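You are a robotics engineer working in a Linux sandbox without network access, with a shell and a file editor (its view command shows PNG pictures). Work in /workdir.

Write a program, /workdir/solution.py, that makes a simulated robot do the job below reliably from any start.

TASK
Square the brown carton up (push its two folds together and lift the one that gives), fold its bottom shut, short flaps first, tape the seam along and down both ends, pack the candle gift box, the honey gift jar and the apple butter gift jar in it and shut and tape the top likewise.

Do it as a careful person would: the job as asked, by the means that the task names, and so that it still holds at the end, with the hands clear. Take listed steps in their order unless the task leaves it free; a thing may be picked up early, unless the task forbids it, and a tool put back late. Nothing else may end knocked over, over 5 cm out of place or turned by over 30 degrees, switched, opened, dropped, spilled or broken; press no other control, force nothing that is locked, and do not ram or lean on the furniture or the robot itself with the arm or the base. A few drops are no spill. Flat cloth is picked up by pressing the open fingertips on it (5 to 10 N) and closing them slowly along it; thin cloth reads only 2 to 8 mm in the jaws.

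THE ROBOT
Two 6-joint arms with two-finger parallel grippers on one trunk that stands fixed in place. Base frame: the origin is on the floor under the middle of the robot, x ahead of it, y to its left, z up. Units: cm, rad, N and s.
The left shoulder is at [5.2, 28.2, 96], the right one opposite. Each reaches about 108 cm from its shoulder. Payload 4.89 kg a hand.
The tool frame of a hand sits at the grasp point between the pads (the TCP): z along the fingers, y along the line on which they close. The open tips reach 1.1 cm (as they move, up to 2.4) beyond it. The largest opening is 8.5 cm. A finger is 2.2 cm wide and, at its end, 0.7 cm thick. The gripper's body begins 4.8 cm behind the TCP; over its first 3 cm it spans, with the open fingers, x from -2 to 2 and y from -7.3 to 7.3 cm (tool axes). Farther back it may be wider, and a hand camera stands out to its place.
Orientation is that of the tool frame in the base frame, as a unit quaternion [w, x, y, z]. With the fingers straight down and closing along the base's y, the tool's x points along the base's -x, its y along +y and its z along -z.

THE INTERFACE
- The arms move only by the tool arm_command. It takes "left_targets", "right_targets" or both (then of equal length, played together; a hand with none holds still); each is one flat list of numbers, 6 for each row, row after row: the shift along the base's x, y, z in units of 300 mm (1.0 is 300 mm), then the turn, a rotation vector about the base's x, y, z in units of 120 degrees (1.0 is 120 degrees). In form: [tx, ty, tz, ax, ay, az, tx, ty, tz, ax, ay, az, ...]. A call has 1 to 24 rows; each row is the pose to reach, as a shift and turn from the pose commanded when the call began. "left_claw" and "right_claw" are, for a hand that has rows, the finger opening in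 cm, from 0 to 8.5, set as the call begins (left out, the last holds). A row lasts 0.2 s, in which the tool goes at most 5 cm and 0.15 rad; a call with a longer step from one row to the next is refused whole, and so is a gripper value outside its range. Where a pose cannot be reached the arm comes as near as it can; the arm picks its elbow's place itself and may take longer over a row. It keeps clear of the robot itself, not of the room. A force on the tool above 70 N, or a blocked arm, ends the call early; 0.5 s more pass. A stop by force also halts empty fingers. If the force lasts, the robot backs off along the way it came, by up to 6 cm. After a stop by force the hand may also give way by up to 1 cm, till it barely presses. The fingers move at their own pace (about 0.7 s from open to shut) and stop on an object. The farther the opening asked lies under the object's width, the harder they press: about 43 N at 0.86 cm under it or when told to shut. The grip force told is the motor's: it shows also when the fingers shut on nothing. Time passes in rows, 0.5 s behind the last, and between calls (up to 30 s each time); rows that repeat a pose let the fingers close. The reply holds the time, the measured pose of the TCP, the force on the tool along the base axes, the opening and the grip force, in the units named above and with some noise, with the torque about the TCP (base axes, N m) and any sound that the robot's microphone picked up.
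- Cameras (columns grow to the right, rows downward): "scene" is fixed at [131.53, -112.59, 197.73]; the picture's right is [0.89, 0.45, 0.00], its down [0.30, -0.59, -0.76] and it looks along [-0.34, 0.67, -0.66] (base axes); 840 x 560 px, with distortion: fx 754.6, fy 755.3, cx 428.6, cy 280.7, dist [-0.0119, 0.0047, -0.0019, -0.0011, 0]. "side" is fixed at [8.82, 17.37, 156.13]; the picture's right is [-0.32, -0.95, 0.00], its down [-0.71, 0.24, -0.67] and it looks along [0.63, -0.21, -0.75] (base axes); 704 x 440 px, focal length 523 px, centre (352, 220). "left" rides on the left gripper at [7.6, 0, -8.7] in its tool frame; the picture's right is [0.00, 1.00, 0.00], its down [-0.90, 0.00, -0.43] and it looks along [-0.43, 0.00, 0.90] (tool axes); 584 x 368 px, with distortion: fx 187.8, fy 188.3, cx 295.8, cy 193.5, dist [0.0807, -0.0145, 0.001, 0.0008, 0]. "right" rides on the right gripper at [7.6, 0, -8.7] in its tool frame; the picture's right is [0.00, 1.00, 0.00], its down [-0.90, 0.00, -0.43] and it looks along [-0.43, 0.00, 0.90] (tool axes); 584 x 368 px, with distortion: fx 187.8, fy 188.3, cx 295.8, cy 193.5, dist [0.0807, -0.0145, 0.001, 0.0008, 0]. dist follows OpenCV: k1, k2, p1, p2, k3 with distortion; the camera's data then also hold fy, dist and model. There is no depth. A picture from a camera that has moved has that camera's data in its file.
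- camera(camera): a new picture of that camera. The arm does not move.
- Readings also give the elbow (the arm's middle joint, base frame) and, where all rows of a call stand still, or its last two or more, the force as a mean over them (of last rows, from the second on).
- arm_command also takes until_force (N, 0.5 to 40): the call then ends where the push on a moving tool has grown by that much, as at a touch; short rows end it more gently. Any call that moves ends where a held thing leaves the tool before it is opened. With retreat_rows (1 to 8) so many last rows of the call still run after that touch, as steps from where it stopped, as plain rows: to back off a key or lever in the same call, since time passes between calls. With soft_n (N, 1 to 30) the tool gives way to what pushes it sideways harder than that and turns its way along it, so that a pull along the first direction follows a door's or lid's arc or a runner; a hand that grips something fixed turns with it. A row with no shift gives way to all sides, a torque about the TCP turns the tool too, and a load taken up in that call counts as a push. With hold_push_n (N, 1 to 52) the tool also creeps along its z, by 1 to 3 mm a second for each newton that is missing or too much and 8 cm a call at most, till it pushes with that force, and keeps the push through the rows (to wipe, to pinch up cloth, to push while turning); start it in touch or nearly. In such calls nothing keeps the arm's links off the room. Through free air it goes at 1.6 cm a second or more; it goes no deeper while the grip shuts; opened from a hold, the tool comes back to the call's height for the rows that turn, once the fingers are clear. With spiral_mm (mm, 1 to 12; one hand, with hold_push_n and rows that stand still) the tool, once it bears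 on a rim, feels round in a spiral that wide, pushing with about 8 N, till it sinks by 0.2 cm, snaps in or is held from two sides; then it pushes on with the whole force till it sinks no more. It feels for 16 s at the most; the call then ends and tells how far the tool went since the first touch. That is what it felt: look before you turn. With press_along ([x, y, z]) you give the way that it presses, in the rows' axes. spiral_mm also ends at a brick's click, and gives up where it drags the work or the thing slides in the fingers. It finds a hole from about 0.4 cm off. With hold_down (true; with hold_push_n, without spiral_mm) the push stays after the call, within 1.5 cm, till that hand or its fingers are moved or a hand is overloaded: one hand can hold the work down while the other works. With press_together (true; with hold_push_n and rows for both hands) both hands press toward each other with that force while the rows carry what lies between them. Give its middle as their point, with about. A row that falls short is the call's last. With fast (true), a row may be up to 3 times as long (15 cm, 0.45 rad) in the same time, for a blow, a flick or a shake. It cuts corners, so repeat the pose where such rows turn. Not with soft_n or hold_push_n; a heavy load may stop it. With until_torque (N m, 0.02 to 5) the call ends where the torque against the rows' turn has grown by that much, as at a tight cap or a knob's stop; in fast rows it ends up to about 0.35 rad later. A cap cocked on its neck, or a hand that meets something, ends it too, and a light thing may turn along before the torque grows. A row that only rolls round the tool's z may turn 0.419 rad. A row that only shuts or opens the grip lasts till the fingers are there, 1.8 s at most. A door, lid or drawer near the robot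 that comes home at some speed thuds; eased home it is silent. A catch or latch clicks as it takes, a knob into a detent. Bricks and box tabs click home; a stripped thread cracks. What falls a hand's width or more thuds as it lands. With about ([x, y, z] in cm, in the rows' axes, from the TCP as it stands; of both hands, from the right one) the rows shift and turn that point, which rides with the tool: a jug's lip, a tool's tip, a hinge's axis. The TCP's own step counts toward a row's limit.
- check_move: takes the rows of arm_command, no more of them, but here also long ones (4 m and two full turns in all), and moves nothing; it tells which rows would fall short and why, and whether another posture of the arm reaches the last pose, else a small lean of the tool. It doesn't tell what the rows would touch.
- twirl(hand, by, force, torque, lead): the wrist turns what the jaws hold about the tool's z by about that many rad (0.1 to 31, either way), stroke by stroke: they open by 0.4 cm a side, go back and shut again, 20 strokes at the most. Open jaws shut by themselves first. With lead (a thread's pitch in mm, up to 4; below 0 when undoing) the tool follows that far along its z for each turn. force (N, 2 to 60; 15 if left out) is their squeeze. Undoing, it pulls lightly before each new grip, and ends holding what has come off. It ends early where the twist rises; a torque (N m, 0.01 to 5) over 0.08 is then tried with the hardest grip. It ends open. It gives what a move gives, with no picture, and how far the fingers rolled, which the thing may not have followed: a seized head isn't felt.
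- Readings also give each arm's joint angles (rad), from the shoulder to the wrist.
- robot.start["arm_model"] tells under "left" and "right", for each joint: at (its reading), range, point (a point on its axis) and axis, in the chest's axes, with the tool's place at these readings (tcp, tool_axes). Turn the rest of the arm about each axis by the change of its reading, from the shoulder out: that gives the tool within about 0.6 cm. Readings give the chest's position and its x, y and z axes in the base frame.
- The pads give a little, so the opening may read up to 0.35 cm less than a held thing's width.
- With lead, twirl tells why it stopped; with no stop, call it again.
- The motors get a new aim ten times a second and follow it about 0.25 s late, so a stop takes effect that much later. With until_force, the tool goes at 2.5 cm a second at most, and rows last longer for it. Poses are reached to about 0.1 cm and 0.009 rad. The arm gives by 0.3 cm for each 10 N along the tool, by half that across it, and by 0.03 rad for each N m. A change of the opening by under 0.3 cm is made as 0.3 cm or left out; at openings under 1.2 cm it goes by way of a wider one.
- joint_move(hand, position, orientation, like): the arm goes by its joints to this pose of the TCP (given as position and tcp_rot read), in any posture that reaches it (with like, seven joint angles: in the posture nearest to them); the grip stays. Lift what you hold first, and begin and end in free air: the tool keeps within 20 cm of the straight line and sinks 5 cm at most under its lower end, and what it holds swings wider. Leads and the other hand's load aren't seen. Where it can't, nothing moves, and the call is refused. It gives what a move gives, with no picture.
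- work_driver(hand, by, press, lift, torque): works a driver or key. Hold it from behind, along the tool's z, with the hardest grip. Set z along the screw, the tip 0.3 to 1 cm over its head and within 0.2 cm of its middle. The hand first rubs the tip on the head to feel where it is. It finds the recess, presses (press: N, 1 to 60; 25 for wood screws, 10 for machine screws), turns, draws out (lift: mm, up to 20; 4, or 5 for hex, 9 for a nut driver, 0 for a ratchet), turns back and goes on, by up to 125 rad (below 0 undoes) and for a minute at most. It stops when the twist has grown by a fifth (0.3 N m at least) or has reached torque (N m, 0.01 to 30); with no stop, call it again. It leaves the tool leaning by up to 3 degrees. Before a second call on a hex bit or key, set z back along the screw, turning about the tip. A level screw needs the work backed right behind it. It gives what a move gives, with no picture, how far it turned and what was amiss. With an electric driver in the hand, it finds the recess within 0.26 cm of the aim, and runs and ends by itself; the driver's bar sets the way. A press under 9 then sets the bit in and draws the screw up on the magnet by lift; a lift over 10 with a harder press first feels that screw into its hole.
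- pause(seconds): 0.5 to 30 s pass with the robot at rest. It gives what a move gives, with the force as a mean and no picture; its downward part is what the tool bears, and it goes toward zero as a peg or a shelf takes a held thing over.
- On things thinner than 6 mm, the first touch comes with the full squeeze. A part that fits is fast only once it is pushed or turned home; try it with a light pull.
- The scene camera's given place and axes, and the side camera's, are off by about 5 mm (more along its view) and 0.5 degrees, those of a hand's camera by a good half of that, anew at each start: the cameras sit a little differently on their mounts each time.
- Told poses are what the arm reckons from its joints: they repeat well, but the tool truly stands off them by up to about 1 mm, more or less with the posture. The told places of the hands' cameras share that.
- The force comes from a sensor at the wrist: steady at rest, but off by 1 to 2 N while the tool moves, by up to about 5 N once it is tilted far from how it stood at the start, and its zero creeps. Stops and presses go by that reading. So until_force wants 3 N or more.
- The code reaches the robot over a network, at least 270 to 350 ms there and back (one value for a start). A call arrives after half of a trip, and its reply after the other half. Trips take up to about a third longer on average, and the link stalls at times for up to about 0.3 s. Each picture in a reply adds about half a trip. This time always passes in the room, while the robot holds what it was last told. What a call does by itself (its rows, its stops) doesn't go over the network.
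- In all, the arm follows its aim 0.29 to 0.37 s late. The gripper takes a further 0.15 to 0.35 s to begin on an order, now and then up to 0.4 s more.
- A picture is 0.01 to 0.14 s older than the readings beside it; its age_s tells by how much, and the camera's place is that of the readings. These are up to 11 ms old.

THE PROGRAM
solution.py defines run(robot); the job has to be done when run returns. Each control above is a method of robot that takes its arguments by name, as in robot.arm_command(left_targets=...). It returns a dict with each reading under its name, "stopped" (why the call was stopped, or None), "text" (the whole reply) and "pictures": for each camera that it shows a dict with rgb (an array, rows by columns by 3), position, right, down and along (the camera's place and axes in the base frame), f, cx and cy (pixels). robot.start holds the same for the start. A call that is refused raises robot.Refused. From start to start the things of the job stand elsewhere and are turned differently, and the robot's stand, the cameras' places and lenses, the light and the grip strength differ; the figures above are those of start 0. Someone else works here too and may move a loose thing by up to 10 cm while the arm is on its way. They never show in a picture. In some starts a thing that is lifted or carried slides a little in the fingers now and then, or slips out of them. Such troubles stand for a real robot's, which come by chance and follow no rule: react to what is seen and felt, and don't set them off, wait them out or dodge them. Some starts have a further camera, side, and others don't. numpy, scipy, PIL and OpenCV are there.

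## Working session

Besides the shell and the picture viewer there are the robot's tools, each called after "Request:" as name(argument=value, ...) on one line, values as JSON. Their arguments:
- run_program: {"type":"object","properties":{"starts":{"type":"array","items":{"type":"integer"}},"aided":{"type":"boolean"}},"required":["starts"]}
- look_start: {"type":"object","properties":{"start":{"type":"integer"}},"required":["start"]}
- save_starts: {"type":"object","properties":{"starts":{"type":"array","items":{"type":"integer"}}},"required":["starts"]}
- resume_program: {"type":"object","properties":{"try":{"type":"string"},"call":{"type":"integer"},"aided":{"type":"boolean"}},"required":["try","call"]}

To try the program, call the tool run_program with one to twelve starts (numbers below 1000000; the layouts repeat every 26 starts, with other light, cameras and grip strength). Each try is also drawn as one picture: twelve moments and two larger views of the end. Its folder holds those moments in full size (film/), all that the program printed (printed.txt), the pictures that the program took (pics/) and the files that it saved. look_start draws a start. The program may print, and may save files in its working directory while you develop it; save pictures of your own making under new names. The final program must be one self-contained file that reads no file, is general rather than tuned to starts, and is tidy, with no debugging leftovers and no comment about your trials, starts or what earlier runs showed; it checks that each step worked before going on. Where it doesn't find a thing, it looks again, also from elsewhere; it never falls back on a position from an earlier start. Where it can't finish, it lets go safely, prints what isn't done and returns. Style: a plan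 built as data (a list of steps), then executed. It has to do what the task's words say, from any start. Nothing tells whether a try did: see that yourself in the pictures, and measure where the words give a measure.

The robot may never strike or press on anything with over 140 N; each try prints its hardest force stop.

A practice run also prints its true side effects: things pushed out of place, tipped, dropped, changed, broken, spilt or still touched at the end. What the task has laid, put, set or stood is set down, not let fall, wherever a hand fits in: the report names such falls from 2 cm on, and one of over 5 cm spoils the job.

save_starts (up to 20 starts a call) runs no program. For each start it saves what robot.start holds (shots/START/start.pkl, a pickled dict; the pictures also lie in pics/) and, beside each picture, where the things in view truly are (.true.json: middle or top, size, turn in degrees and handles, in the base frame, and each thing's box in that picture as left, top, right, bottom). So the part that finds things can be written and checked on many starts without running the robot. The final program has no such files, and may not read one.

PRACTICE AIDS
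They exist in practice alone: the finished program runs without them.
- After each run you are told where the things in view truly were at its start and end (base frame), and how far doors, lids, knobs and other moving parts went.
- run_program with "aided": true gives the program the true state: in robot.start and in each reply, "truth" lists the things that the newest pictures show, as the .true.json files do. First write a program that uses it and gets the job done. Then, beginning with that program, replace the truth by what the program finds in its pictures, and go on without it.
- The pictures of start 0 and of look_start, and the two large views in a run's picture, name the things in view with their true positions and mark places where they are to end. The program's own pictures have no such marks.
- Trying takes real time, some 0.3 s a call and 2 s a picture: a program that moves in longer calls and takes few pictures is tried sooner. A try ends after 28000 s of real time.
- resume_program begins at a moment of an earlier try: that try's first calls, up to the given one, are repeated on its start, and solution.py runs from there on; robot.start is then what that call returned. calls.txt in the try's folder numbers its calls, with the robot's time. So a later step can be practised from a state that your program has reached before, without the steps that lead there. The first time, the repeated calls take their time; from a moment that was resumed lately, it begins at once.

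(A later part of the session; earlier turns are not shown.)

View /workdir/tmp/a.png

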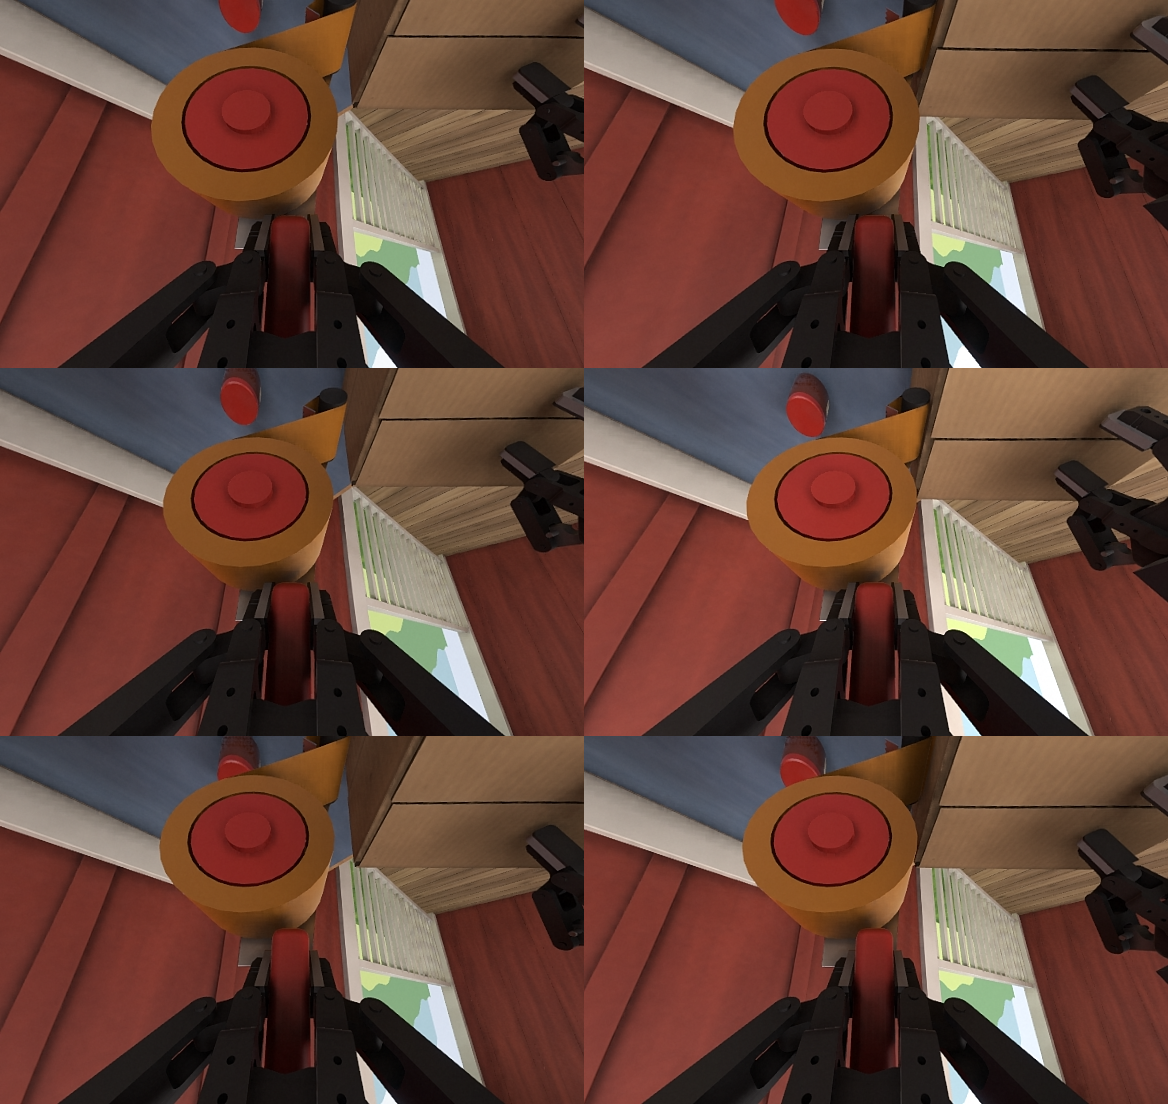

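```bash
cd /workdir && cat src/6_poses.py
```

```text
# ---------------------------------------------------------------- where the hands go at the carton
# A spot is the middle of the carton's footprint. The left hand works on its -u end and its +v side.

def at_ends(spot):
    return ('left', -spot.u), ('right', spot.u)


def at_sides(spot):
    return ('left', spot.v), ('right', -spot.v)


def watch_poses(match):
    """Both hands looking at the carton from its ends, or as nearly so as the arms allow."""
    if match.kind is FLAT:
        return {hand: overlook(hand, match.spot.p + MIRROR[hand] @ vec(0, -17, 0), 30) for hand in HANDS}
    top = extent(match)[:, 2].max() - TABLE
    spot = Spot(*match.spot.p[:2], np.clip(wrap(match.spot.yaw + 65, 180), -40, 35) - 65)
    above = spot.at(z=max(top, 15) + 7)
    return {hand: within_reach(hand, Pose(above + out * 19, leaning(-out, 28))) for hand, out in at_ends(spot)}


def slide_poses(spot, way, reach):
    """Shut fingertips on the flat carton, on either side of its middle."""
    line = spot.step(yaw=way)
    return {hand: touching(line.at(z=1.3) + out * reach, UP, leaning(-out, 12), 0) for hand, out in at_ends(line)}


def heel_pose(spot, lean, gap=0.0):
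    """The left fingers at the foot of the fold that stays on the table."""
    R = leaning(spot.u, lean)
    return Pose(spot.at(-HALF_LENGTH - gap, 0, 0.05 + 2.5 * sin(lean)) - R @ vec(-1.1, 0, tip_reach(5)), R)


def fold_pose(spot, angle, press=0.0, depth=1.6):
    """The right fingers against the fold that rises, with the end walls at this angle to the table."""
    lean = float(np.interp(angle, [60, 85, 105, 115], [0, 25, 45, 55]))
    R, normal = leaning(-spot.u, -lean), spot.u * cos(lean) + UP * sin(lean)
    fold = spot.at(HALF_LENGTH + 2 * HALF_WIDTH * cos(angle), 0, BOARD + 2 * HALF_WIDTH * sin(angle))
    fold += normal * (BOARD * max(sin(angle - lean), sin(lean)) - press)
    return Pose(fold - R @ vec(-1.1, 0, tip_reach(5) - depth), R)


CLAMP_CLAWS = {'left': 6.0, 'right': 0.0}


def clamp_poses(spot, height, share, gap):
    """The hands against the end walls, part way through a quarter turn: the left one drives, the right is the pivot."""
    rolls = {'left': 45 - 90 * share, 'right': 44 - 44 * share}
    return {hand: touching(spot.at(z=height) + out * (END + gap), out,
                           frame(-out * cos(60) - spin(spot.u, rolls[hand]) @ UP * sin(60), out), CLAMP_CLAWS[hand])
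            for hand, out in at_ends(spot)}


def flap_pose(hinge, out, angle, radius, lean, opening, gap):
    """Fingertips on the outside of a flap that is folded inward by this angle."""
    along, normal = UP * cos(angle) - out * sin(angle), out * cos(angle) + UP * sin(angle)
    R = leaning(-out, lean)
    if angle < -lean:
        return Pose(hinge + along * FLAP + R @ vec(1.45 + gap, 0, 2.0 - tip_reach(opening)), R)
    return touching(hinge + along * radius + normal * (BOARD + gap), normal, R, opening)


def short_flap_poses(spot, hinge, angle, gap=0.0):
    radius = 5.5 - max(angle, 0) / 145
    return {hand: flap_pose(spot.at(z=hinge - 0.05) + out * HALF_LENGTH, out, angle, radius, 22, 3, gap)
            for hand, out in at_ends(spot)}


def long_flap_poses(spot, hinge, angle, gap=0.0):
    lean = 25 if hinge == TOP_HINGE else float(np.interp(angle, [0, 40], [12, 25]))
    radius = 5.5 - max(angle, 0) / 100
    return {hand: flap_pose(spot.at(z=hinge + 0.15) + out * HALF_WIDTH, out, angle, radius, lean, 6, gap)
            for hand, out in at_sides(spot)}


def spread_poses(spot, angle, gap=0.0):
    """Fingertips on the insides of the long top flaps, which are folded outward by this angle."""
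    poses = {}
    for (hand, out), (_, end) in zip(at_sides(spot), at_ends(spot)):
        along, normal = UP * cos(angle) + out * sin(angle), UP * sin(angle) - out * cos(angle)
        point = spot.at(z=TOP_HINGE + 0.1) + out * HALF_WIDTH + end * 4 + along * 5.8 + normal * gap
        poses[hand] = touching(point, normal, frame(-UP, out), 3)
    return poses


def straddle(spot, hinge, angle):
    """The pose and opening in which the left hand holds both long flaps at this angle, a finger on each."""
    opening = min(8.5, 2 * (HALF_WIDTH - 5.6 * sin(angle) + BOARD * cos(angle)))
    point = spot.at(-3, 0, hinge + 5.6 * cos(angle) + BOARD * sin(angle))
    return touching(point, UP, leaning(spot.u, 25), opening), opening


def pin_pose(spot, top):
    """The left fingertips on the shut carton, beside the tape and out of the gun's way."""
    return touching(spot.at(-4, 5.8, top), UP, frame(spot.u * 1.19 - spot.v * 1.43 - UP, spot.v), 0)


# The hand in the gun's frame: as it is meant to hold it, and across the roll of a gun that stands on edge.
GUN_GRIP = Pose(vec(3.5, 0, 0.4), frame(vec(1, 0, -1), vec(1, 0, 1)))
ROLL_GRIPS = [Pose(ROLL - 3 * heading(way), frame(heading(way), vec(side, 0, 0)))
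              for way in (95, 80, 65) for side in (1, -1)]


def gun_load(grip):
    """The gun as balls in the frame of the hand."""
    return [(*(vec(u, v, 0) - grip.p) @ grip.R, radius)
            for u, v, radius in ((-4.5, 0, 2.4), (*ROLL[:2], 5.8), (18.5, -1, 3.2), (22.5, -2.8, 3.0))]


def gun_grip_pose(kind, spot, grip=GUN_GRIP):
    rest = ON_NOSE if kind is GUN_ON_NOSE else ON_EDGE if kind is GUN_ON_EDGE else ON_PLATE
    return Pose(spot.world(rest.p + rest.R @ grip.p), spot.axes.T @ rest.R @ grip.R)


def roller_pose(spot, u, z, facing, press, lean, grip=GUN_GRIP):
    """The right hand bearing with the gun's roller on the point (u, z) of a face, allowing for how the grip gives.

    The face looks toward +u at 0 and up at 90. The gun hangs straight down at a lean of 0.
    """
    normal, along = spot.u * cos(facing) + UP * sin(facing), spot.u * sin(lean) - UP * cos(lean)
    across, lever = cross(-spot.v, along), ROLLER[0] - grip.p[0]
    give = press * (0.04 * along * (along @ normal) + 3e-4 * lever ** 2 * across * (across @ normal))
    axes = np.column_stack([along, across, -spot.v])
    origin = spot.at(u, 0, z) + normal * ROLLER_RADIUS - give - axes @ ROLLER
    return Pose(origin + axes @ grip.p, axes @ grip.R)


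# How each gift is held: its width, the TCP's place on it, its radius. How it is packed: the TCP's place in the carton,
# the tool's tilt, and the least share of it that shows its colour there.
Handling = namedtuple('Handling', 'width offset height radius place tilt shown')
HANDLING = {CANDLES.name: Handling(4.8, 2.0, 3.2, 6.5, (5.2, 2.0, 1.3), 14, 0.06),
            HONEY.name: Handling(5.35, 0.0, 5.3, 2.7, (-0.6, 3.3, 0.4), 0, 0.45),
            APPLE_BUTTER.name: Handling(5.35, 0.0, 5.3, 2.7, (-0.6, -3.3, 0.4), 0, 0.45)}
OVER_FLAPS = TOP_HINGE + FLAP + 2


def packed_pose(spot, name):
    how = HANDLING[name]
    upright = frame(-UP, -spot.v * np.sign(how.place[1]))
    return Pose(spot.at(*how.place) + UP * how.height, spin(-spot.v, how.tilt) @ upright)


# ---------------------------------------------------------------- choosing where to work

Station = namedtuple('Station', 'poses load', defaults=((),))


def squaring_stations(flat):
    spot = flat.step(-HALF_WIDTH)
    return [Station({'left': heel_pose(spot, 0, 1.5), 'right': fold_pose(spot, 0, -1.5, 0.3)}),
            Station({'left': heel_pose(spot, 38, 0.5), 'right': fold_pose(spot, 105)}),
            Station({'right': fold_pose(spot, 135)})]


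def carrying_stations(flat, work):
    return [Station(clamp_poses(flat.step(-HALF_WIDTH).toward(work, share), SIDE, 0, gap))
            for share, gap in ((0, 3), (0, 0), (0.3, 0), (0.6, 0))]


def making_stations(spot):
    clamps = (SIDE, 0, 3), (HALF_TUBE, 0, 3), (13, 0.25, 0), (16, 0.45, 0), (HALF_TUBE, 1, 3), (6, 1, 3)
    stations, gun = [Station(clamp_poses(spot, *place)) for place in clamps], gun_load(GUN_GRIP)
    for hinge, wide in ((BOTTOM_HINGE, 0), (TOP_HINGE, -55)):
        top = hinge + 0.4
        stations += [Station(short_flap_poses(spot, hinge, angle, gap)) for angle, gap in ((0, 3), (140, 0))]
        stations += [Station(lifted(long_flap_poses(spot, hinge, angle, gap), height))
                     for angle, gap, height in ((wide, 2, 0), (wide, 2, 5), (90, 0, 0))]
        stations += [Station({'left': straddle(spot, hinge, 90)[0], 'right': roller_pose(spot, *place)}, gun)
                     for place in ((END + 4, top - 6, 0, 0, 0), (3, top, 90, 0, 0))]
        stations += [Station({'left': pin_pose(spot, top), 'right': roller_pose(spot, *place)}, gun)
                     for place in ((-4, top, 90, 0, 20), (-END, top - 1, 180, 0, 56), (-END - 3, top - 6, 180, 0, 50))]
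    stations += [Station(spread_poses(spot, angle)) for angle in (0, 80)]
    stations += [Station(lifted(clamp_poses(spot, height, share, 5.5), 8))
                 for height in (SIDE, HALF_TUBE) for share in (0, 1)]
    return stations + [Station({hand: packed_pose(spot, kind.name)}) for kind in GOODS for hand in HANDS]


def carpet(spot, half_u, half_v):
    """Small balls that cover a rectangle on the table."""
    points = spot.world(block(np.linspace(-half_u, half_u, 11), np.linspace(-half_v, half_v, 8), (1,)))
    return np.column_stack([points, np.full(len(points), 0.5)])


def bodies(station):
    return [body(hand, joints(hand, pose)[0], station.load if hand == 'right' else ())[1]
            for hand, pose in station.poses.items()]


class Planner:
    """Chooses where the carton is squared and made up, and where gifts that are in the way wait meanwhile."""
    MOVABLE = ('table', 'carton', *HANDLING)

    def __init__(self, eyes, bench):
        self.eyes, self.bench = eyes, bench
        self.square = self.work = self.busy = None

    def margins(self, stations, without=MOVABLE):
        """For each station the least room: to the joints' limits, between the arms, and to what is on the table."""
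        margins = []
        for station in stations:
            balls = bodies(station)
            gaps = [arm_gap(one[:ARM_BALLS], other) for one, other in itertools.permutations(balls, 2)]
            margins.append(min(self.bench.headroom(np.vstack(balls), without), *gaps,
                               *(room(hand, pose) for hand, pose in station.poses.items())))
        return np.array(margins)

    def support(self, spot, half_u, half_v):
        return self.bench.read(self.bench.inset, spot.world(block((-half_u, half_u), (-half_v, half_v), (0,)))).min()

    def room_round(self, flat):
        return self.bench.headroom(carpet(flat, HALF_FLAT, HALF_TUBE), self.MOVABLE)

    def squaring_margins(self, flat):
        return np.append(self.margins(squaring_stations(flat) + carrying_stations(flat, self.work)),
                         [self.support(flat, HALF_FLAT + 2, 4), self.support(flat, HALF_FLAT, HALF_TUBE) + 5,
                          self.room_round(flat) + 1])

    def making_margins(self, spot):
        return np.append(self.margins(making_stations(spot)),
                         [self.support(spot, END, SIDE), self.bench.headroom(carpet(spot, END, 16), self.MOVABLE)])

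    def slide_route(self, start, goal):
        """The spots through which the flat carton passes, turning on the way or at its end, and the room round it."""
        routes = [[start.toward(goal, share) for share in np.linspace(0, 1, 9)]]
        shifted = Spot(*goal.p[:2], start.yaw)
        legs = (start, shifted), (shifted, goal)
        routes.append([first.toward(last, share) for first, last in legs for share in np.linspace(0, 1, 5)])
        rooms = [min(3.0, *map(self.room_round, route[2:])) for route in routes]
        return routes[int(np.argmax(rooms))], max(rooms)

    def best_spot(self, worth, start):
        """Starts from the best few of some spots that face the robot, on the way from the start to before its chest."""
        def improved(seed):
            change = climb(lambda state: worth(seed.step(*state)), vec(0, 0, 0), (1, 1, 3), [(-40, 40)] * 3, 4, 1)
            return seed.step(*change)

        seeds = [Spot(*start.toward(Spot(60, -5), share).p[:2], yaw)
                 for share in (0, 0.3, 0.6, 0.9) for yaw in (-45, -65, -85)]
        return max(map(improved, sorted(seeds, key=worth)[-4:]), key=worth)

    def choose(self):
        flat = self.eyes.spot(FLAT)

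        def ease(margins):
            return -float((np.maximum(4 - margins, 0) ** 2).sum())

        def squaring_worth(spot):
            return (ease(np.append(self.squaring_margins(spot), self.slide_route(flat, spot)[1] + 1))
                    - 0.1 * norm(spot.p - flat.p) - 0.03 * abs(wrap(spot.yaw - flat.yaw)))

        self.work = self.best_spot(lambda spot: ease(self.making_margins(spot)) - 0.1 * norm(spot.p - flat.p), flat)
        self.square = flat if self.squaring_margins(flat).min() >= 2 else self.best_spot(squaring_worth, flat)
        if min(self.squaring_margins(self.square).min(), self.making_margins(self.work).min()) < 0:
            raise Trouble('there is no place on the table where the arms can work on the carton')
        stations = squaring_stations(self.square) + carrying_stations(self.square, self.work)
        balls = [ball for station in stations + making_stations(self.work) for ball in bodies(station)]
        balls += [carpet(spot, HALF_FLAT, HALF_TUBE) for spot in self.slide_route(flat, self.square)[0]]
        balls += [carpet(self.square.step(-HALF_WIDTH).toward(self.work, share), END + 4, 16) for share in (0, 0.5, 1)]
        balls = np.vstack(balls)
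        self.busy = balls[balls[:, 2] - balls[:, 3] < TABLE + 12]

    def elbow_room(self, places, radius):
        """The room between gifts at these places and all that moves while the carton is made up."""
        beside = np.linalg.norm(places[:, None, :2] - self.busy[None, :, :2], axis=2) - radius
        above = self.busy[:, 2] - TABLE - JAR_HEIGHT
        return (np.hypot(np.maximum(beside, 0), np.maximum(above, 0)) - self.busy[:, 3]).min(axis=1)

    def in_the_way(self, kind):
        return self.elbow_room(self.eyes.spot(kind).p[None], HANDLING[kind.name].radius)[0] < 2.5

    def parkings(self, kind, hand, off_the_way=4.5):
        """The free places that are this far out of the way and within the hand's reach, the nearest first."""
        radius, heights = HANDLING[kind.name].radius, self.bench.heights(('table', kind.name))
        free = (self.bench.inset > radius + 3) & (depth_inside(heights <= 0) > radius + 7)
        places = Bench.CELLS[::2, ::2][free[::2, ::2]]
        places = places[self.elbow_room(places, radius) > off_the_way]
        for place in sorted(places, key=lambda place: norm(place - self.eyes.spot(kind).p)):
            grasp = Pose(place + UP * 4, leaning(outward(hand, place), 0))
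            if self.margins([Station({hand: grasp})], ('table', kind.name))[0] > 3:
                yield place
```

```bash
cd /workdir && dev/b.sh '{"until": "lay the carton on its side"}' && sed -n 1,140p src/3_sight.py
```

```text
# ---------------------------------------------------------------- seeing

TABLE_COLOUR = vec(103, 114, 135)
Part = namedtuple('Part', 'look points')
Kind = namedtuple('Kind', 'name shape period least extras bounds', defaults=((), ()))
Match = namedtuple('Match', 'kind spot extras score sound')

# How much a pixel of each colour speaks for or against its belonging to a thing.
LOOKS = {
    'carton': {'card': 1, 'amber': 1, 'table': -1},
    'candles': {'green': 1, 'table': -1, 'amber': -0.5, 'red': -0.5},
    'label': {'pale': 1, 'table': -1},
    'honey': {'amber': 1, 'gleam': 1, 'table': -1, 'green': -0.5},
    'apple butter': {'red': 1, 'table': -1, 'green': -0.5, 'card': -0.3},
    'red plastic': {'red': 1, 'table': -1, 'card': -0.5, 'amber': -0.3},
    'tape': {'amber': 1, 'table': -0.5, 'card': -0.5, 'red': 0.3},
    'held tape': {'amber': 1, 'table': -0.5, 'card': -0.3, 'red': -0.3},
    'shaded tape': {'amber': 1, 'card': 0.4, 'table': -1},
}


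def colour_classes(rgb):
    """For each colour that matters, how surely each pixel has it. The table top serves as the white balance."""
    pixels = rgb.astype(np.float32) + 4
    sample = pixels[::4, ::4].reshape(-1, 3)
    sample = sample[(sample[:, 2] > 1.1 * sample[:, 0]) & (sample[:, 1] > 40) & (sample[:, 1] < 215)]
    if len(sample) > 300:
        gain = TABLE_COLOUR / np.median(sample, axis=0)
        pixels *= np.clip(gain / gain[1], 0.9, 1.1).astype(np.float32)
    r, b = np.log(pixels[..., 0] / pixels[..., 1]), np.log(pixels[..., 2] / pixels[..., 1])
    lit = ramp(pixels.max(axis=2), 25, 50)
    red = ramp(r + 0.5 * np.minimum(b, 0), 0.22, 0.42) * lit
    amber = ramp(-b, 0.48, 0.64) * ramp(r, -0.08, -0.02) * (1 - red) * lit
    return {'red': red, 'amber': amber,
            'card': ramp(r - b, 0.2, 0.42) * ramp(r, 0.05, 0.13) * np.clip(1 - red - amber, 0, 1) * lit,
            'green': ramp(-r, 0.06, 0.16) * ramp(-b, -0.02, 0.1) * lit,
            'table': ramp(b - r, 0.0, 0.18) * ramp(b, 0.02, 0.08) * ramp(r, -0.27, -0.21) * ramp(-r, -0.08, 0.0) * lit,
            'pale': ramp(pixels.min(axis=2), 120, 160) * ramp(r - b, 0.0, 0.06) * ramp(b - r, -0.4, -0.3),
            'gleam': ramp(pixels[..., :2].min(axis=2), 205, 235) * ramp(-b, 0.12, 0.25) * (1 - amber),
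            'blueness': b, 'light': pixels.mean(axis=2)}


class View:
    """A picture, freed of its lens's distortion and sorted into colours."""

    def __init__(self, picture, bench, trust=1.0):
        self.eye, self.bench, self.trust = vec(*picture['position']), bench, trust
        self.axes = np.array([picture['right'], picture['down'], picture['along']], float)
        self.focal, self.centre = vec(picture['f'], picture.get('fy', picture['f'])), vec(picture['cx'], picture['cy'])
        lens = np.array([[self.focal[0], 0, self.centre[0]], [0, self.focal[1], self.centre[1]], [0, 0, 1]])
        rgb = cv2.undistort(np.ascontiguousarray(picture['rgb']), lens, vec(*picture.get('dist', [0] * 5)))
        self.colours, self.size, self.evidences = colour_classes(rgb), vec(*rgb.shape[1::-1]), {}

    def blanked(self, things):
        """The view without the colours of the pixels that these things cover."""
        shown = np.ones(self.colours['light'].shape, np.uint8)
        for pixels in map(self.project, things):
            pixels = pixels[np.abs(pixels).max(axis=1) < 3000]
            if len(pixels):
                cv2.fillConvexPoly(shown, cv2.convexHull(pixels.astype(np.int32)), 0)
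        view = copy.copy(self)
        view.colours, view.evidences = {name: layer * shown for name, layer in self.colours.items()}, {}
        return view

    def project(self, points):
        """Pixel places of points; those behind the camera land far outside the picture."""
        seen = (points - self.eye) @ self.axes.T
        depth = seen[..., 2:]
        return np.where(depth > 1, seen[..., :2] / np.maximum(depth, 1) * self.focal + self.centre, -1e5)

    def on_level(self, pixels, z):
        """Where the rays through pixels meet a level plane; those that never do land far away."""
        rays = ((pixels - self.centre) / self.focal) @ self.axes[:2] + self.axes[2]
        return self.eye + rays * ((z - self.eye[2]) / np.minimum(rays[..., 2:], -1e-3))

    def sample(self, layer, points):
        """A layer of the picture, read at a grid of points."""
        pixels = self.project(points).astype(np.float32)
        return cv2.remap(layer, pixels[..., 0], pixels[..., 1], cv2.INTER_LINEAR)

    def evidence(self, look):
        """Each pixel's vote. Brown counts for the carton only where the table, not the floor, lies behind it."""
        if look not in self.evidences:
            votes = sum(weight * self.colours[colour] for colour, weight in LOOKS[look].items())
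            if look == 'carton':
                pixels = np.dstack(np.meshgrid(np.arange(self.size[0]), np.arange(self.size[1])))
                before_table = self.bench.read(self.bench.plain, self.on_level(pixels, TABLE))
                votes = np.where(before_table, votes, np.minimum(votes, 0))
            self.evidences[look] = votes.astype(np.float32)
        return self.evidences[look]

    def outline(self, parts, border=2):
        """For each look of a shape: the pixels that it covers, and the votes there."""
        parts = [part for part in parts if part.look in LOOKS]
        corners = [self.project(part.points) for part in parts]
        if min(c.min() for c in corners) < -3000 or max(c.max() for c in corners) > 3000:
            return []
        low = np.maximum(np.vstack(corners).min(axis=0) - border, 0).astype(int)
        high = np.minimum(np.vstack(corners).max(axis=0) + border + 1, self.size).astype(int)
        if (high - low).min() < 4:
            return []
        masks = {}
        for part, points in zip(parts, corners):
            mask = masks.setdefault(part.look, np.zeros((high - low)[::-1], np.uint8))
            hull = cv2.convexHull(np.round((points - low) * 16).astype(np.int32))
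            cv2.fillConvexPoly(mask, hull, 255, cv2.LINE_AA, 4)
        return [(mask.astype(np.float32) / 255, self.evidence(look)[low[1]:high[1], low[0]:high[0]])
                for look, mask in masks.items()]


def placed(shape, spot, extras=()):
    return [Part(part.look, spot.world(part.points)) for part in shape(*extras)]


def extent(match):
    return np.vstack([part.points for part in placed(match.kind.shape, match.spot, match.extras)])


def agreement(view, parts):
    """The shares of an outline that speak for and against it, how much of its colour lies round it, and its area."""
    bulk = max((part.points for part in parts), key=lambda points: np.ptp(points, axis=0).prod())
    depth = (bulk.mean(axis=0) - view.eye) @ view.axes[2]
    width = int(np.clip(1.5 * view.focal[0] / max(depth, 1), 3, 25))
    layers = view.outline(parts, width + 1)
    area = sum(mask.sum() for mask, _ in layers)
    if area < 20:
        return vec(0, 0, 0, 0)
    whole = np.maximum.reduce([mask for mask, _ in layers])
    rim = cv2.dilate(whole, np.ones((2 * width + 1,) * 2, np.uint8)) - cv2.dilate(whole, np.ones((3, 3), np.uint8))
    return vec(sum((mask * np.maximum(votes, 0)).sum() for mask, votes in layers) / area,
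               sum((mask * np.maximum(-votes, 0)).sum() for mask, votes in layers) / area,
               (rim * np.maximum(layers[0][1], 0)).sum() / (rim.sum() + 1e-6), area * (depth / view.focal[0]) ** 2)


def judge(views, kind, spot, extras):
    """How well a thing at this spot agrees with the views; those in which the spot is hidden count little."""
    parts = placed(kind.shape, spot, extras)
    shares = np.array([agreement(view, parts) for view in views])
    weights = [view.trust * min(1.0, 2 * share[:2].sum()) ** 2 + 1e-6 for view, share in zip(views, shares)]
    filled, missing, spilled, _ = np.average(shares, 0, weights)
```

Request:
run_program(starts=[238,212], aided=true)

```text
start 238: the program ran to its end; ended at 637 s after 241 calls; force stops 0; side effects: none; picture: runs/122_start238/film.png
truly, at the start (base frame, cm): brown carton middle [38.5, -50.5, 74.2], turned -88.0 degrees; candle gift box middle [45.9, -13.2, 75.6], turned -161.0 degrees; brown carton inside top [33.5, -50.7, 81.8], turned -88.0 degrees; honey gift jar middle [47.9, -29.1, 77.0], turned 128.0 degrees; apple butter gift jar middle [35.1, -27.9, 77.0], turned 146.0 degrees; brown carton back wall middle [39.0, -65.5, 75.1], turned to 178.0 degrees (shut 90.0, open 0.0); brown carton back top flap middle [48.4, -65.2, 75.1], turned to 0.0 degrees (shut 90.0, open 0.0); brown carton right wall middle [39.2, -69.0, 74.4], turned to 2.0 degrees (shut 90.0, open 0.0); brown carton right top flap middle [48.1, -68.7, 74.4], turned to -0.0 degrees (shut 90.0, open 0.0); brown carton back bottom flap middle [29.7, -65.9, 75.1], turned to 0.0 degrees (shut 90.0, open 0.0); brown carton right bottom flap middle [30.2, -69.4, 74.4], turned to -0.0 degrees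 (shut 90.0, open 0.0); brown carton front top flap middle [47.9, -50.2, 74.2], turned to 0.0 degrees (shut 90.0, open 0.0); brown carton left wall middle [38.4, -47.0, 74.8], turned to 2.0 degrees (shut 90.0, open 0.0); brown carton left top flap middle [47.4, -46.7, 74.8], turned to 0.0 degrees (shut 90.0, open 0.0); brown carton front bottom flap middle [29.1, -50.9, 74.2], turned to 0.0 degrees (shut 90.0, open 0.0); red tape gun middle [44.2, -86.0, 76.9], turned 7.0 degrees
truly, at the end (base frame, cm): brown carton middle [46.6, -16.2, 87.1], turned -47.0 degrees; candle gift box middle [39.9, -103.8, 75.6], turned 120.0 degrees; brown carton inside top [52.2, -10.9, 92.1], turned -47.0 degrees; honey gift jar middle [82.0, -16.1, 77.0], turned 129.0 degrees; apple butter gift jar middle [76.1, -27.9, 77.0], turned 147.0 degrees; brown carton left bottom flap middle [47.3, -5.7, 92.2], turned to 91.2 degrees (shut 90.0, open 0.0); brown carton right bottom flap middle [57.4, -16.4, 92.3], turned to 91.0 degrees (shut 90.0, open 0.0); brown carton left wall middle [44.8, -2.8, 87.1], turned to 88.6 degrees (shut 90.0, open 0.0); brown carton right wall middle [59.9, -19.3, 87.1], turned to 88.6 degrees (shut 90.0, open 0.0); brown carton front bottom flap middle [49.4, -13.6, 92.7], turned to 90.3 degrees (shut 90.0, open 0.0); brown carton back bottom flap middle [55.3, -8.6, 92.7], turned to 90.3 degrees (shut 90.0, open 0.0); brown carton left top flap middle [44.8, -2.8, 78.2], turned to 0.0 degrees (shut 90.0, open 0.0); brown carton right top flap middle [59.9, -19.3, 78.2], turned to -0.0 degrees (shut 90.0, open 0.0); brown carton back wall middle [58.1, -6.0, 87.1], turned to 91.4 degrees (shut 90.0, open 0.0); brown carton front top flap middle [46.6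, -16.1, 77.8], turned to 0.3 degrees (shut 90.0, open 0.0); brown carton back top flap middle [58.0, -6.0, 77.8], turned to 0.9 degrees (shut 90.0, open 0.0)
truly, parts that move: brown carton back wall turns from 90 (shut) to 0 (open) degrees: 178 at the start, 47 to 178 on the way, 91.4 at the end; brown carton back top flap turns from 90 (shut) to 0 (open) degrees: 0 at the start, 0 to 0.9 on the way, 0.9 at the end; brown carton right wall turns from 90 (shut) to 0 (open) degrees: 2 at the start, 2 to 133 on the way, 88.6 at the end; brown carton right top flap turns from 90 (shut) to 0 (open) degrees: -0 at the start, -0 to -0 on the way, -0 at the end; brown carton back bottom flap turns from 90 (shut) to 0 (open) degrees: 0 at the start, 0 to 90.4 on the way, 90.3 at the end; brown carton right bottom flap turns from 90 (shut) to 0 (open) degrees: -0 at the start, -0 to 149.9 on the way, 91 at the end; brown carton front top flap turns from 90 (shut) to 0 (open) degrees: 0 at the start, 0 to 1.1 on the way, 0.3 at the end; brown carton left wall turns from 90 (shut) to 0 (open) degrees: 2 at the start, 2 to 133 on the way, 88.6 at the end

start 212: the program ran to its end; ended at 651 s after 240 calls; force stops 0; side effects: none; picture: runs/122_start212/film.png
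truly, at the start (base frame, cm): brown carton middle [38.5, -50.5, 74.2], turned -88.0 degrees; candle gift box middle [45.9, -13.2, 75.6], turned -161.0 degrees; brown carton inside top [33.5, -50.7, 81.8], turned -88.0 degrees; honey gift jar middle [47.9, -29.1, 77.0], turned 128.0 degrees; apple butter gift jar middle [35.1, -27.9, 77.0], turned 146.0 degrees; brown carton back top flap middle [48.4, -65.2, 75.1], turned to 0.0 degrees (shut 90.0, open 0.0); brown carton back wall middle [39.0, -65.5, 75.1], turned to 178.0 degrees (shut 90.0, open 0.0); brown carton right wall middle [39.2, -69.0, 74.4], turned to 2.0 degrees (shut 90.0, open 0.0); brown carton front top flap middle [47.9, -50.2, 74.2], turned to 0.0 degrees (shut 90.0, open 0.0); brown carton left top flap middle [47.4, -46.7, 74.8], turned to 0.0 degrees (shut 90.0, open 0.0); brown carton left wall middle [38.4, -47.0, 74.8], turned to 2.0 degrees (shut 90.0, open 0.0); brown carton back bottom flap middle [29.7, -65.9, 75.1], turned to 0.0 degrees (shut 90.0, open 0.0); brown carton right bottom flap middle [30.2, -69.4, 74.4], turned to -0.0 degrees (shut 90.0, open 0.0); leaflet middle [74.7, -66.3, 87.3], turned -81.0 degrees; brown carton front bottom flap middle [29.1, -50.9, 74.2], turned to 0.0 degrees (shut 90.0, open 0.0); brown carton left bottom flap middle [29.4, -47.4, 74.8], turned to 0.0 degrees (shut 90.0, open 0.0)
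truly, at the end (base frame, cm): brown carton middle [48.3, -17.0, 87.1], turned -51.0 degrees; candle gift box middle [41.7, -103.3, 75.6], turned 120.0 degrees; brown carton inside top [54.2, -12.2, 92.1], turned -51.0 degrees; honey gift jar middle [83.8, -18.0, 77.0], turned 128.0 degrees; apple butter gift jar middle [75.6, -28.0, 77.0], turned 146.0 degrees; brown carton right bottom flap middle [59.1, -18.0, 92.3], turned to 90.8 degrees (shut 90.0, open 0.0); brown carton left bottom flap middle [49.6, -6.6, 92.2], turned to 91.1 degrees (shut 90.0, open 0.0); brown carton right wall middle [61.4, -21.0, 87.1], turned to 88.5 degrees (shut 90.0, open 0.0); brown carton left wall middle [47.3, -3.6, 87.1], turned to 88.5 degrees (shut 90.0, open 0.0); brown carton back bottom flap middle [57.5, -10.0, 92.7], turned to 90.3 degrees (shut 90.0, open 0.0); brown carton front bottom flap middle [51.2, -14.6, 92.7], turned to 90.3 degrees (shut 90.0, open 0.0); brown carton right top flap middle [61.4, -21.0, 78.2], turned to -0.0 degrees (shut 90.0, open 0.0); brown carton left top flap middle [47.3, -3.6, 78.2], turned to -0.0 degrees (shut 90.0, open 0.0); brown carton back wall middle [60.4, -7.6, 87.1], turned to 91.5 degrees (shut 90.0, open 0.0); brown carton back top flap middle [60.4, -7.7, 77.8], turned to 1.6 degrees (shut 90.0, open 0.0); brown carton front top flap middle [48.3, -17.0, 77.8], turned to -0.1 degrees (shut 90.0, open 0.0)
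truly, parts that move: brown carton back top flap turns from 90 (shut) to 0 (open) degrees: 0 at the start, 0 to 2 on the way, 1.6 at the end; brown carton back wall turns from 90 (shut) to 0 (open) degrees: 178 at the start, 46.6 to 178 on the way, 91.5 at the end; brown carton right wall turns from 90 (shut) to 0 (open) degrees: 2 at the start, 2 to 133.4 on the way, 88.5 at the end; brown carton front top flap turns from 90 (shut) to 0 (open) degrees: 0 at the start, -0.5 to 0.2 on the way, -0.1 at the end; brown carton left top flap turns from 90 (shut) to 0 (open) degrees: 0 at the start, 0 to 0 on the way, -0 at the end; brown carton left wall turns from 90 (shut) to 0 (open) degrees: 2 at the start, 2 to 133.4 on the way, 88.5 at the end; brown carton back bottom flap turns from 90 (shut) to 0 (open) degrees: 0 at the start, 0 to 90.4 on the way, 90.3 at the end; brown carton right bottom flap turns from 90 (shut) to 0 (open) degrees: -0 at the start, -0 to 149.4 on the way, 90.8 at the end
```

```bash
cd /workdir && sed -n 140,290p src/3_sight.py; grep -n "gauge\|up_far\|hold_down\|roll \|along_seam" runs/122_start238/forces.txt | cut -c1-170 | head -40; sed -n 140,180p runs/121_start238/calls.txt | awk '{printf "%s:%s:%s ", $1,$2,substr($4,1,3)}'
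```

```text
    filled, missing, spilled, _ = np.average(shares, 0, weights)
    explained = sum(view.trust * share[3] * (share[0] - share[1] - share[2]) for view, share in zip(views, shares))
    return Match(kind, spot, extras, explained, filled - missing - spilled > max(kind.least, 0.45 * filled))


def fit(views, kind, spot, extras=None, stride=2.0, finest=0.06):
    """Slides, turns and adjusts a shape until its outline lies best on what the views show."""
    extras = kind.extras if extras is None else extras
    areas = [sum(mask.sum() for mask, _ in view.outline(placed(kind.shape, spot, extras))) for view in views]
    used = [(view, view.trust / area) for view, area in zip(views, areas) if area > 20]

    def score(state):
        parts = placed(kind.shape, spot.step(*state[:3]), state[3:])
        return sum(weight * float((mask * votes).sum()) for view, weight in used for mask, votes in view.outline(parts))

    limits = [(-15, 15), (-15, 15), (-90, 90) if kind.period else (0, 0), *kind.bounds]
    state = climb(score, vec(0, 0, 0, *extras), (1, 1, 4, *[8] * len(extras)), limits, stride, finest)
    return judge(views, kind, spot.step(*state[:3]), tuple(state[3:]))


def best_of(matches):
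    return max(matches, key=lambda match: (match.sound, match.score))


def search(views, kind, free, yaw=0.0):
    """The best fit of a thing anywhere on the free cells of the table, turned by half its period at the most."""
    def rank(match):
        return bool(bench.read(free & (bench.inset > -2), extent(match).mean(axis=0))), match.sound, match.score

    bench, parts = views[0].bench, kind.shape(*kind.extras)
    overhang = np.ptp(np.vstack([part.points for part in parts])[:, 0]) / 4
    allowed = free & (bench.inset > np.where(bench.ground < 0, -overhang, -2))
    centres = [part.points.mean(axis=0) for part in parts[:2] if part.look == parts[0].look]
    cells = Bench.CELLS + UP * centres[0][2]
    votes = sum(view.trust * view.sample(np.maximum(view.evidence(parts[0].look), 0), cells) for view in views)
    votes = cv2.GaussianBlur(votes * allowed, (0, 0), np.ptp(parts[0].points, axis=0)[:2].min() / 3)
    rough = []
    for _ in range(5):
        peak = cells[np.unravel_index(votes.argmax(), votes.shape)]
        votes[np.linalg.norm(cells - peak, axis=2) < 6] = 0
        for centre in centres:
            seeds = [Spot(*peak[:2], yaw + wrap(turn, kind.period or 360)).step(*-centre[:2])
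                     for turn in range(0, kind.period or 1, 12)]
            seed = max(seeds, key=lambda spot: judge(views, kind, spot, kind.extras).score)
            rough.append(fit(views, kind, seed, finest=0.9))
    best = max(rough, key=rank)
    match = fit(views, kind, best.spot, best.extras, stride=1.0)
    return match._replace(sound=all(rank(match)[:2]))


# ---------------------------------------------------------------- the shapes of the things

def block(us, vs, zs):
    return np.array(list(itertools.product(us, vs, zs)), float)


def drum(u, v, radius, zs):
    return np.array([(u + radius * cos(a), v + radius * sin(a), z) for a in range(0, 360, 20) for z in zs])


def rigid(*parts):
    return lambda: parts


def card_block(us, vs, zs):
    return rigid(Part('carton', block(us, vs, zs)))


def tube_shape(angle):
    """The carton lying on a long wall, its end walls at this angle to the table."""
    base = block((-END, END), (-HALF_TUBE, HALF_TUBE), (0,))
    roof = base + vec(2 * HALF_WIDTH * cos(angle), 0, 2 * HALF_WIDTH * sin(angle) + 2 * BOARD)
    return [Part('carton', np.vstack([base, roof]))]


def standing_shape(hinge, short_left, short_right, long_near, long_far):
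    """The carton standing, with the upper flaps hinged at this height and folded inward by these angles."""
    parts = [Part('carton', block((-END, END), (-SIDE, SIDE), (0.4, hinge)))]
    for sign, short, long in ((-1, short_left, long_near), (1, short_right, long_far)):
        flaps = ([block((sign * (END - r * sin(short)),), (-7.3, 7.3), (hinge - 0.3 + r * cos(short),))
                  for r in (0, FLAP)],
                 [block((-10.9, 10.9), (sign * (SIDE - r * sin(long)),), (hinge + r * cos(long),)) for r in (0, FLAP)])
        parts += [Part('carton', np.vstack(edges)) for edges in flaps]
    return parts


def standing_carton(hinge):
    return Kind('carton', partial(standing_shape, hinge), 180, 0.33, (0, 0, 0, 0), [(-70, 90)] * 4)


# The heights of the upper hinges of the standing carton.
BOTTOM_HINGE, TOP_HINGE = 18.45, 11.2
FLAT = Kind('carton', card_block((-HALF_FLAT, HALF_FLAT), (-HALF_TUBE, HALF_TUBE), (0, 1.0)), 180, 0.45)
TUBE = Kind('carton', tube_shape, 180, 0.33, (85,), [(2, 105)])
LYING = Kind('carton', card_block((-END, END), (-HALF_TUBE, WALL / 2 + BOARD), (0, 2 * SIDE)), 180, 0.3)
BOTTOM_UP, UPRIGHT = standing_carton(BOTTOM_HINGE), standing_carton(TOP_HINGE)

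JAR_RADIUS, JAR_HEIGHT = 2.65, 6.0
JAR = drum(0, 0, JAR_RADIUS, (0.3, JAR_HEIGHT))
CANDLES = Kind('candle gift box', rigid(Part('candles', block((-6, 6), (-2.4, 2.4), (0, 3.2))),
                                        Part('label', block((-5, 5), (-1.5, 1.5), (3.2,)))), 180, 0.18)
HONEY = Kind('honey gift jar', rigid(Part('honey', JAR)), 0, 0.18)
APPLE_BUTTER = Kind('apple butter gift jar', rigid(Part('apple butter', JAR)), 0, 0.18)


def landings(kind):
    """The ways in which a gift may lie after a fall: a jar also on its side."""
    lying = kind.shape()[0]._replace(points=JAR[:, ::-1] + (-JAR_HEIGHT / 2 - 0.15, 0, JAR_RADIUS))
    return [kind] if kind is CANDLES else [kind, kind._replace(shape=rigid(lying), period=180)]


# The tape gun: its x runs from the middle of the handle toward the roller, its z away from its side plate.
GUN_HALF_WIDTH = 2.9
ROLL, ROLL_RADIUS = vec(12.7, 2.9, 0), 5.65
ROLLER, ROLLER_RADIUS = vec(23.35, -3.45, 0), 1.25
HUB = Part('red plastic', drum(*ROLL[:2], 3.8, (2.4,)))
HANDLE = Part('red plastic', block((-6.2, 6.9), (-1.0, 1.0), (-1.6, 1.6)))
TAPE = Part('tape', drum(*ROLL[:2], ROLL_RADIUS, (-2.4, 2.4)))
NOSE = Part('unseen', drum(*ROLLER[:2], 1.3, (-GUN_HALF_WIDTH, GUN_HALF_WIDTH)))


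def gun_rest(roll, pitch):
    """The gun's frame over its spot, when it is rolled about its handle and its front is raised."""
    R = spin(vec(0, -1, 0), pitch) @ spin(vec(1, 0, 0), roll)
    lowest = min((part.points @ R[2]).min() for part in (HANDLE, TAPE, NOSE))
    return Pose(vec(ROLL[0] - ROLL @ R[0], 0, -lowest), R)


def resting_gun(rest, least, *parts):
    """The gun on the table, with the parts that are in sight then."""
    return Kind('tape gun', rigid(*(Part(part.look, rest.p + part.points @ rest.R.T) for part in parts)), 360, least)


def beside_plate(part):
    return part.points[part.points[:, 1] > ROLL[1]] * vec(1, 1, -1)


ON_PLATE, ON_EDGE, ON_NOSE = gun_rest(0, 0), gun_rest(-90, 23), gun_rest(-90, -51.6)
GUN = resting_gun(ON_PLATE, 0.33, HUB, HANDLE, TAPE, NOSE)
GUN_PLATE_UP = resting_gun(gun_rest(180, 0), 0.25, HANDLE._replace(points=np.minimum(HANDLE.points, 4.5)),
                           HUB._replace(points=beside_plate(HUB)), Part('shaded tape', beside_plate(TAPE)), NOSE)
GUN_ON_EDGE = resting_gun(ON_EDGE, 0.25, HANDLE, TAPE, NOSE._replace(look='shaded tape'))
GUN_ON_NOSE = resting_gun(ON_NOSE, 0.25, HANDLE, TAPE, NOSE._replace(look='shaded tape'))
GUNS = (GUN, GUN_PLATE_UP, GUN_ON_EDGE, GUN_ON_NOSE)


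113:158 437 gauge.travel l [-18.2   0.2  29.9] F[1 1 0] w8.5 g0 r [ 51.9 -63.2  35.2] F[ 0 -1 -6] w2.2 g28 
114:159 443 gauge.travel l [-18.2   0.2  29.9] F[1 0 0] w8.5 g0 r [ 50.9 -49.3  45.7] F[-1  0 -6] w2.2 g28 
115:160 449 gauge.travel l [-18.2   0.2  29.9] F[1 1 0] w8.5 g0 r [ 48.5 -28.5  45.4] F[-1  0 -6] w2.2 g28 
116:161 454 gauge.travel l [-18.2   0.2  29.9] F[1 1 0] w8.5 g0 r [38.1 -8.6 45.7] F[-1  1 -7] w2.2 g27 
117:162 460 gauge.travel l [-18.2   0.2  29.9] F[1 1 0] w8.5 g0 r [29.5  1.8 34.6] F[-1  1 -6] w2.2 g27 
118:163 463 gauge.travel l [-18.2   0.2  29.9] F[1 1 0] w8.5 g0 r [28.5  1.2 26.1] F[-1  1 -6] w2.2 g28 
119:165 465 lay_strip.gauge l [-18.2   0.2  29.9] F[0 1 0] w8.5 g0 r [28.6  1.3 23.4] F[-2  1 -7] w2.2 g27 
120:166 468 gauge.feel l [-18.2   0.2  29.9] F[1 1 0] w8.5 g0 r [28.6  1.3 21.3] F[-1  1 -5] w2.2 g28 stopped in row 10 (right hand): the force on the tool change
121:167 469 lay_strip.gauge l [-18.2   0.2  29.9] F[1 1 0] w8.5 g0 r [28.6  1.3 24.3] F[-1  1 -7] w2.2 g28 
130:176 487 lay_strip.hold_down l [-3.2  0.6 21.3] F[1 0 8] w3.7 g0 r [28.6  1.3 24.3] F[-1  1 -7] w2.2 g28 
131:177 488 lay_strip.hold_down l [-3.2  0.6 21.3] F[ 0  0 13] w3.8 g1 r [28.6  1.3 24.3] F[-1  0 -7] w2.2 g28 
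132:178 489 lay_strip.hold_down l [-3.2  0.6 21.3] F[-1  0 15] w3.8 g2 r [28.6  1.3 24.3] F[-2  1 -7] w2.2 g28 
133:179 492 lay_strip.up_far_end l [-3.2  0.6 21.3] F[-1  0 15] w3.8 g2 r [19.2  0.9 33.5] F[-1  1 -7] w2.2 g28 
134:181 494 lay_strip.up_far_end l [-3.2  0.6 21.3] F[ 0  1 15] w3.8 g2 r [19.2  0.9 33.5] F[-1  1 -7] w2.2 g28 
135:182 497 up_far_end.feel l [-3.2  0.6 21.5] F[-1  0  6] w3.7 g1 r [16.1  0.9 33.5] F[-1  1 -6] w2.2 g28 stopped in row 13 (right hand): the force on the tool changehea
136:184 499 up_far_end.hold_down l [-3.2  0.6 21.4] F[0 1 8] w3.7 g0 r [16.1  0.9 33.4] F[ 1  1 -7] w2.2 g28 
137:185 500 up_far_end.hold_down l [-3.2  0.6 21.3] F[ 0  1 12] w3.8 g1 r [16.1  0.9 33.4] F[ 1  0 -7] w2.2 g28 
138:186 501 up_far_end.hold_down l [-3.2  0.6 21.3] F[-1  0 16] w3.8 g2 r [16.1  0.9 33.4] F[ 1  0 -7] w2.2 g28 
139:187 502 up_far_end.roll l [-3.2  0.6 21.3] F[-1  1 16] w3.8 g2 r [15.5  0.9 33.4] F[ 6  1 -6] w2.2 g28 
140:188 504 up_far_end.roll l [-3.2  0.6 21.3] F[-1  1 17] w3.8 g2 r [15.5  0.9 33.4] F[ 7  1 -6] w2.2 g28 
141:189 505 up_far_end.roll l [-3.2  0.6 21.3] F[-1  1 17] w3.8 g3 r [15.6  0.8 34.5] F[ 6  1 -8] w2.2 g28 
142:190 506 up_far_end.roll l [-3.2  0.6 21.3] F[-1  1 16] w3.8 g3 r [15.7  0.8 36.3] F[ 4  0 -8] w2.2 g28 heard: rip
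143:191 508 up_far_end.roll l [-3.2  0.6 21.3] F[-1  1 17] w3.8 g3 r [15.5  0.8 37.8] F[ 6  1 -7] w2.2 g28 heard: rip
144:192 512 lay_strip.up_far_end l [-3.2  0.6 21.3] F[ 0  1 16] w3.8 g2 r [14.4  0.8 40. ] F[0 1 0] w2.2 g27 heard: rip
145:193 513 along_seam.roll l [-3.2  0.6 21.3] F[ 0  1 16] w3.8 g2 r [14.1  0.8 40. ] F[0 1 3] w2.2 g28 
146:194 514 along_seam.roll l [-3.2  0.6 21.3] F[ 0  1 16] w3.8 g2 r [12.6  0.7 40. ] F[0 1 2] w2.2 g28 heard: rip
147:195 516 along_seam.roll l [-3.2  0.6 21.3] F[ 1  0 16] w3.8 g2 r [10.1  0.7 40. ] F[0 1 0] w2.2 g28 heard: rip
148:196 518 along_seam.roll l [-3.2  0.6 21.3] F[ 0  1 16] w3.8 g3 r [ 7.2  0.5 40. ] F[0 1 0] w2.2 g28 heard: rip
149:197 520 lay_strip.along_seam l [-3.2  0.6 23.6] F[1 0 0] w3.7 g0 r [ 7.2  0.6 40. ] F[0 1 0] w2.2 g27 
150:198 522 lay_strip.along_seam l [-11.5  10.4  26.5] F[ 1  0 -1] w3.7 g0 r [ 7.2  0.6 40. ] F[0 1 0] w2.2 g28 
151:199 528 along_seam.swing l [-10.   13.9  24.8] F[0 1 0] w0.0 g22 r [ 7.2  0.6 40. ] F[0 1 0] w2.2 g28 
152:200 529 lay_strip.along_seam l [-4.8  8.1 22.3] F[0 1 0] w0.0 g22 r [ 7.2  0.6 40. ] F[-1  1  0] w2.2 g28 
153:201 532 lay_strip.along_seam l [-4.8  8.1 20.8] F[-2  0 23] w0.0 g22 r [ 7.2  0.5 40. ] F[0 1 0] w2.2 g28 
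154:202 534 along_seam.roll l [-4.8  8.1 20.8] F[-1  1 23] w0.0 g21 r [ 1.3  0.4 40.3] F[0 1 2] w2.2 g28 heard: rip
155:203 538 along_seam.roll l [-4.8  8.1 20.8] F[-1  0 23] w0.0 g22 r [-4.9  0.2 40.2] F[0 0 2] w2.2 g28 heard: rip, rip
156:204 540 along_seam.roll l [-4.8  8.1 20.8] F[-2  1 25] w0.0 g22 r [-10.7  -0.   39.6] F[0 0 0] w2.2 g28 heard: rip, rip
157:205 543 along_seam.roll l [-4.8  8.1 20.8] F[-2  1 26] w0.0 g21 r [-15.3  -0.1  38.9] F[0 0 0] w2.2 g28 heard: rip
158:206 545 along_seam.roll l [-4.8  8.1 20.8] F[-3  1 26] w0.0 g22 r [-18.7  -0.2  38.3] F[0 0 0] w2.2 g27 heard: rip
162:210 555 down_near_end.roll l [-4.8  8.1 20.8] F[-2  1 26] w0.0 g21 r [-26.1  -0.4  31.6] F[-7 -1 -7] w2.2 g28 heard: rip
163:211 556 down_near_end.roll l [-4.8  8.1 20.8] F[-2  1 26] w0.0 g22 r [-26.1  -0.5  31.6] F[-7 -1 -7] w2.2 g28 
140:406.3:arm 141:406.6:cam 142:407.1:cam 143:413.2:arm 144:415.7:arm 145:416.0:cam 146:419.1:arm 147:419.4:cam 148:425.5:arm 149:427.4:arm 150:427.8:cam 151:429.3:arm 152:430.6:arm 153:434.1:arm 154:436.4:arm 155:436.7:cam 156:438.7:arm 157:440.1:arm 158:440.3:cam 159:446.4:arm 160:452.1:arm 161:457.8:arm 162:463.5:arm 163:467.8:arm 164:468.1:cam 165:469.7:arm 166:471.0:arm 167:472.3:arm 168:475.4:arm 169:478.9:arm 170:480.2:arm 171:481.9:arm 172:483.6:arm 173:484.9:arm 174:486.7:arm 175:488.2:arm 176:489.3:arm 177:490.4:arm 178:491.5:arm 179:494.2:arm 180:494.5:cam 
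```

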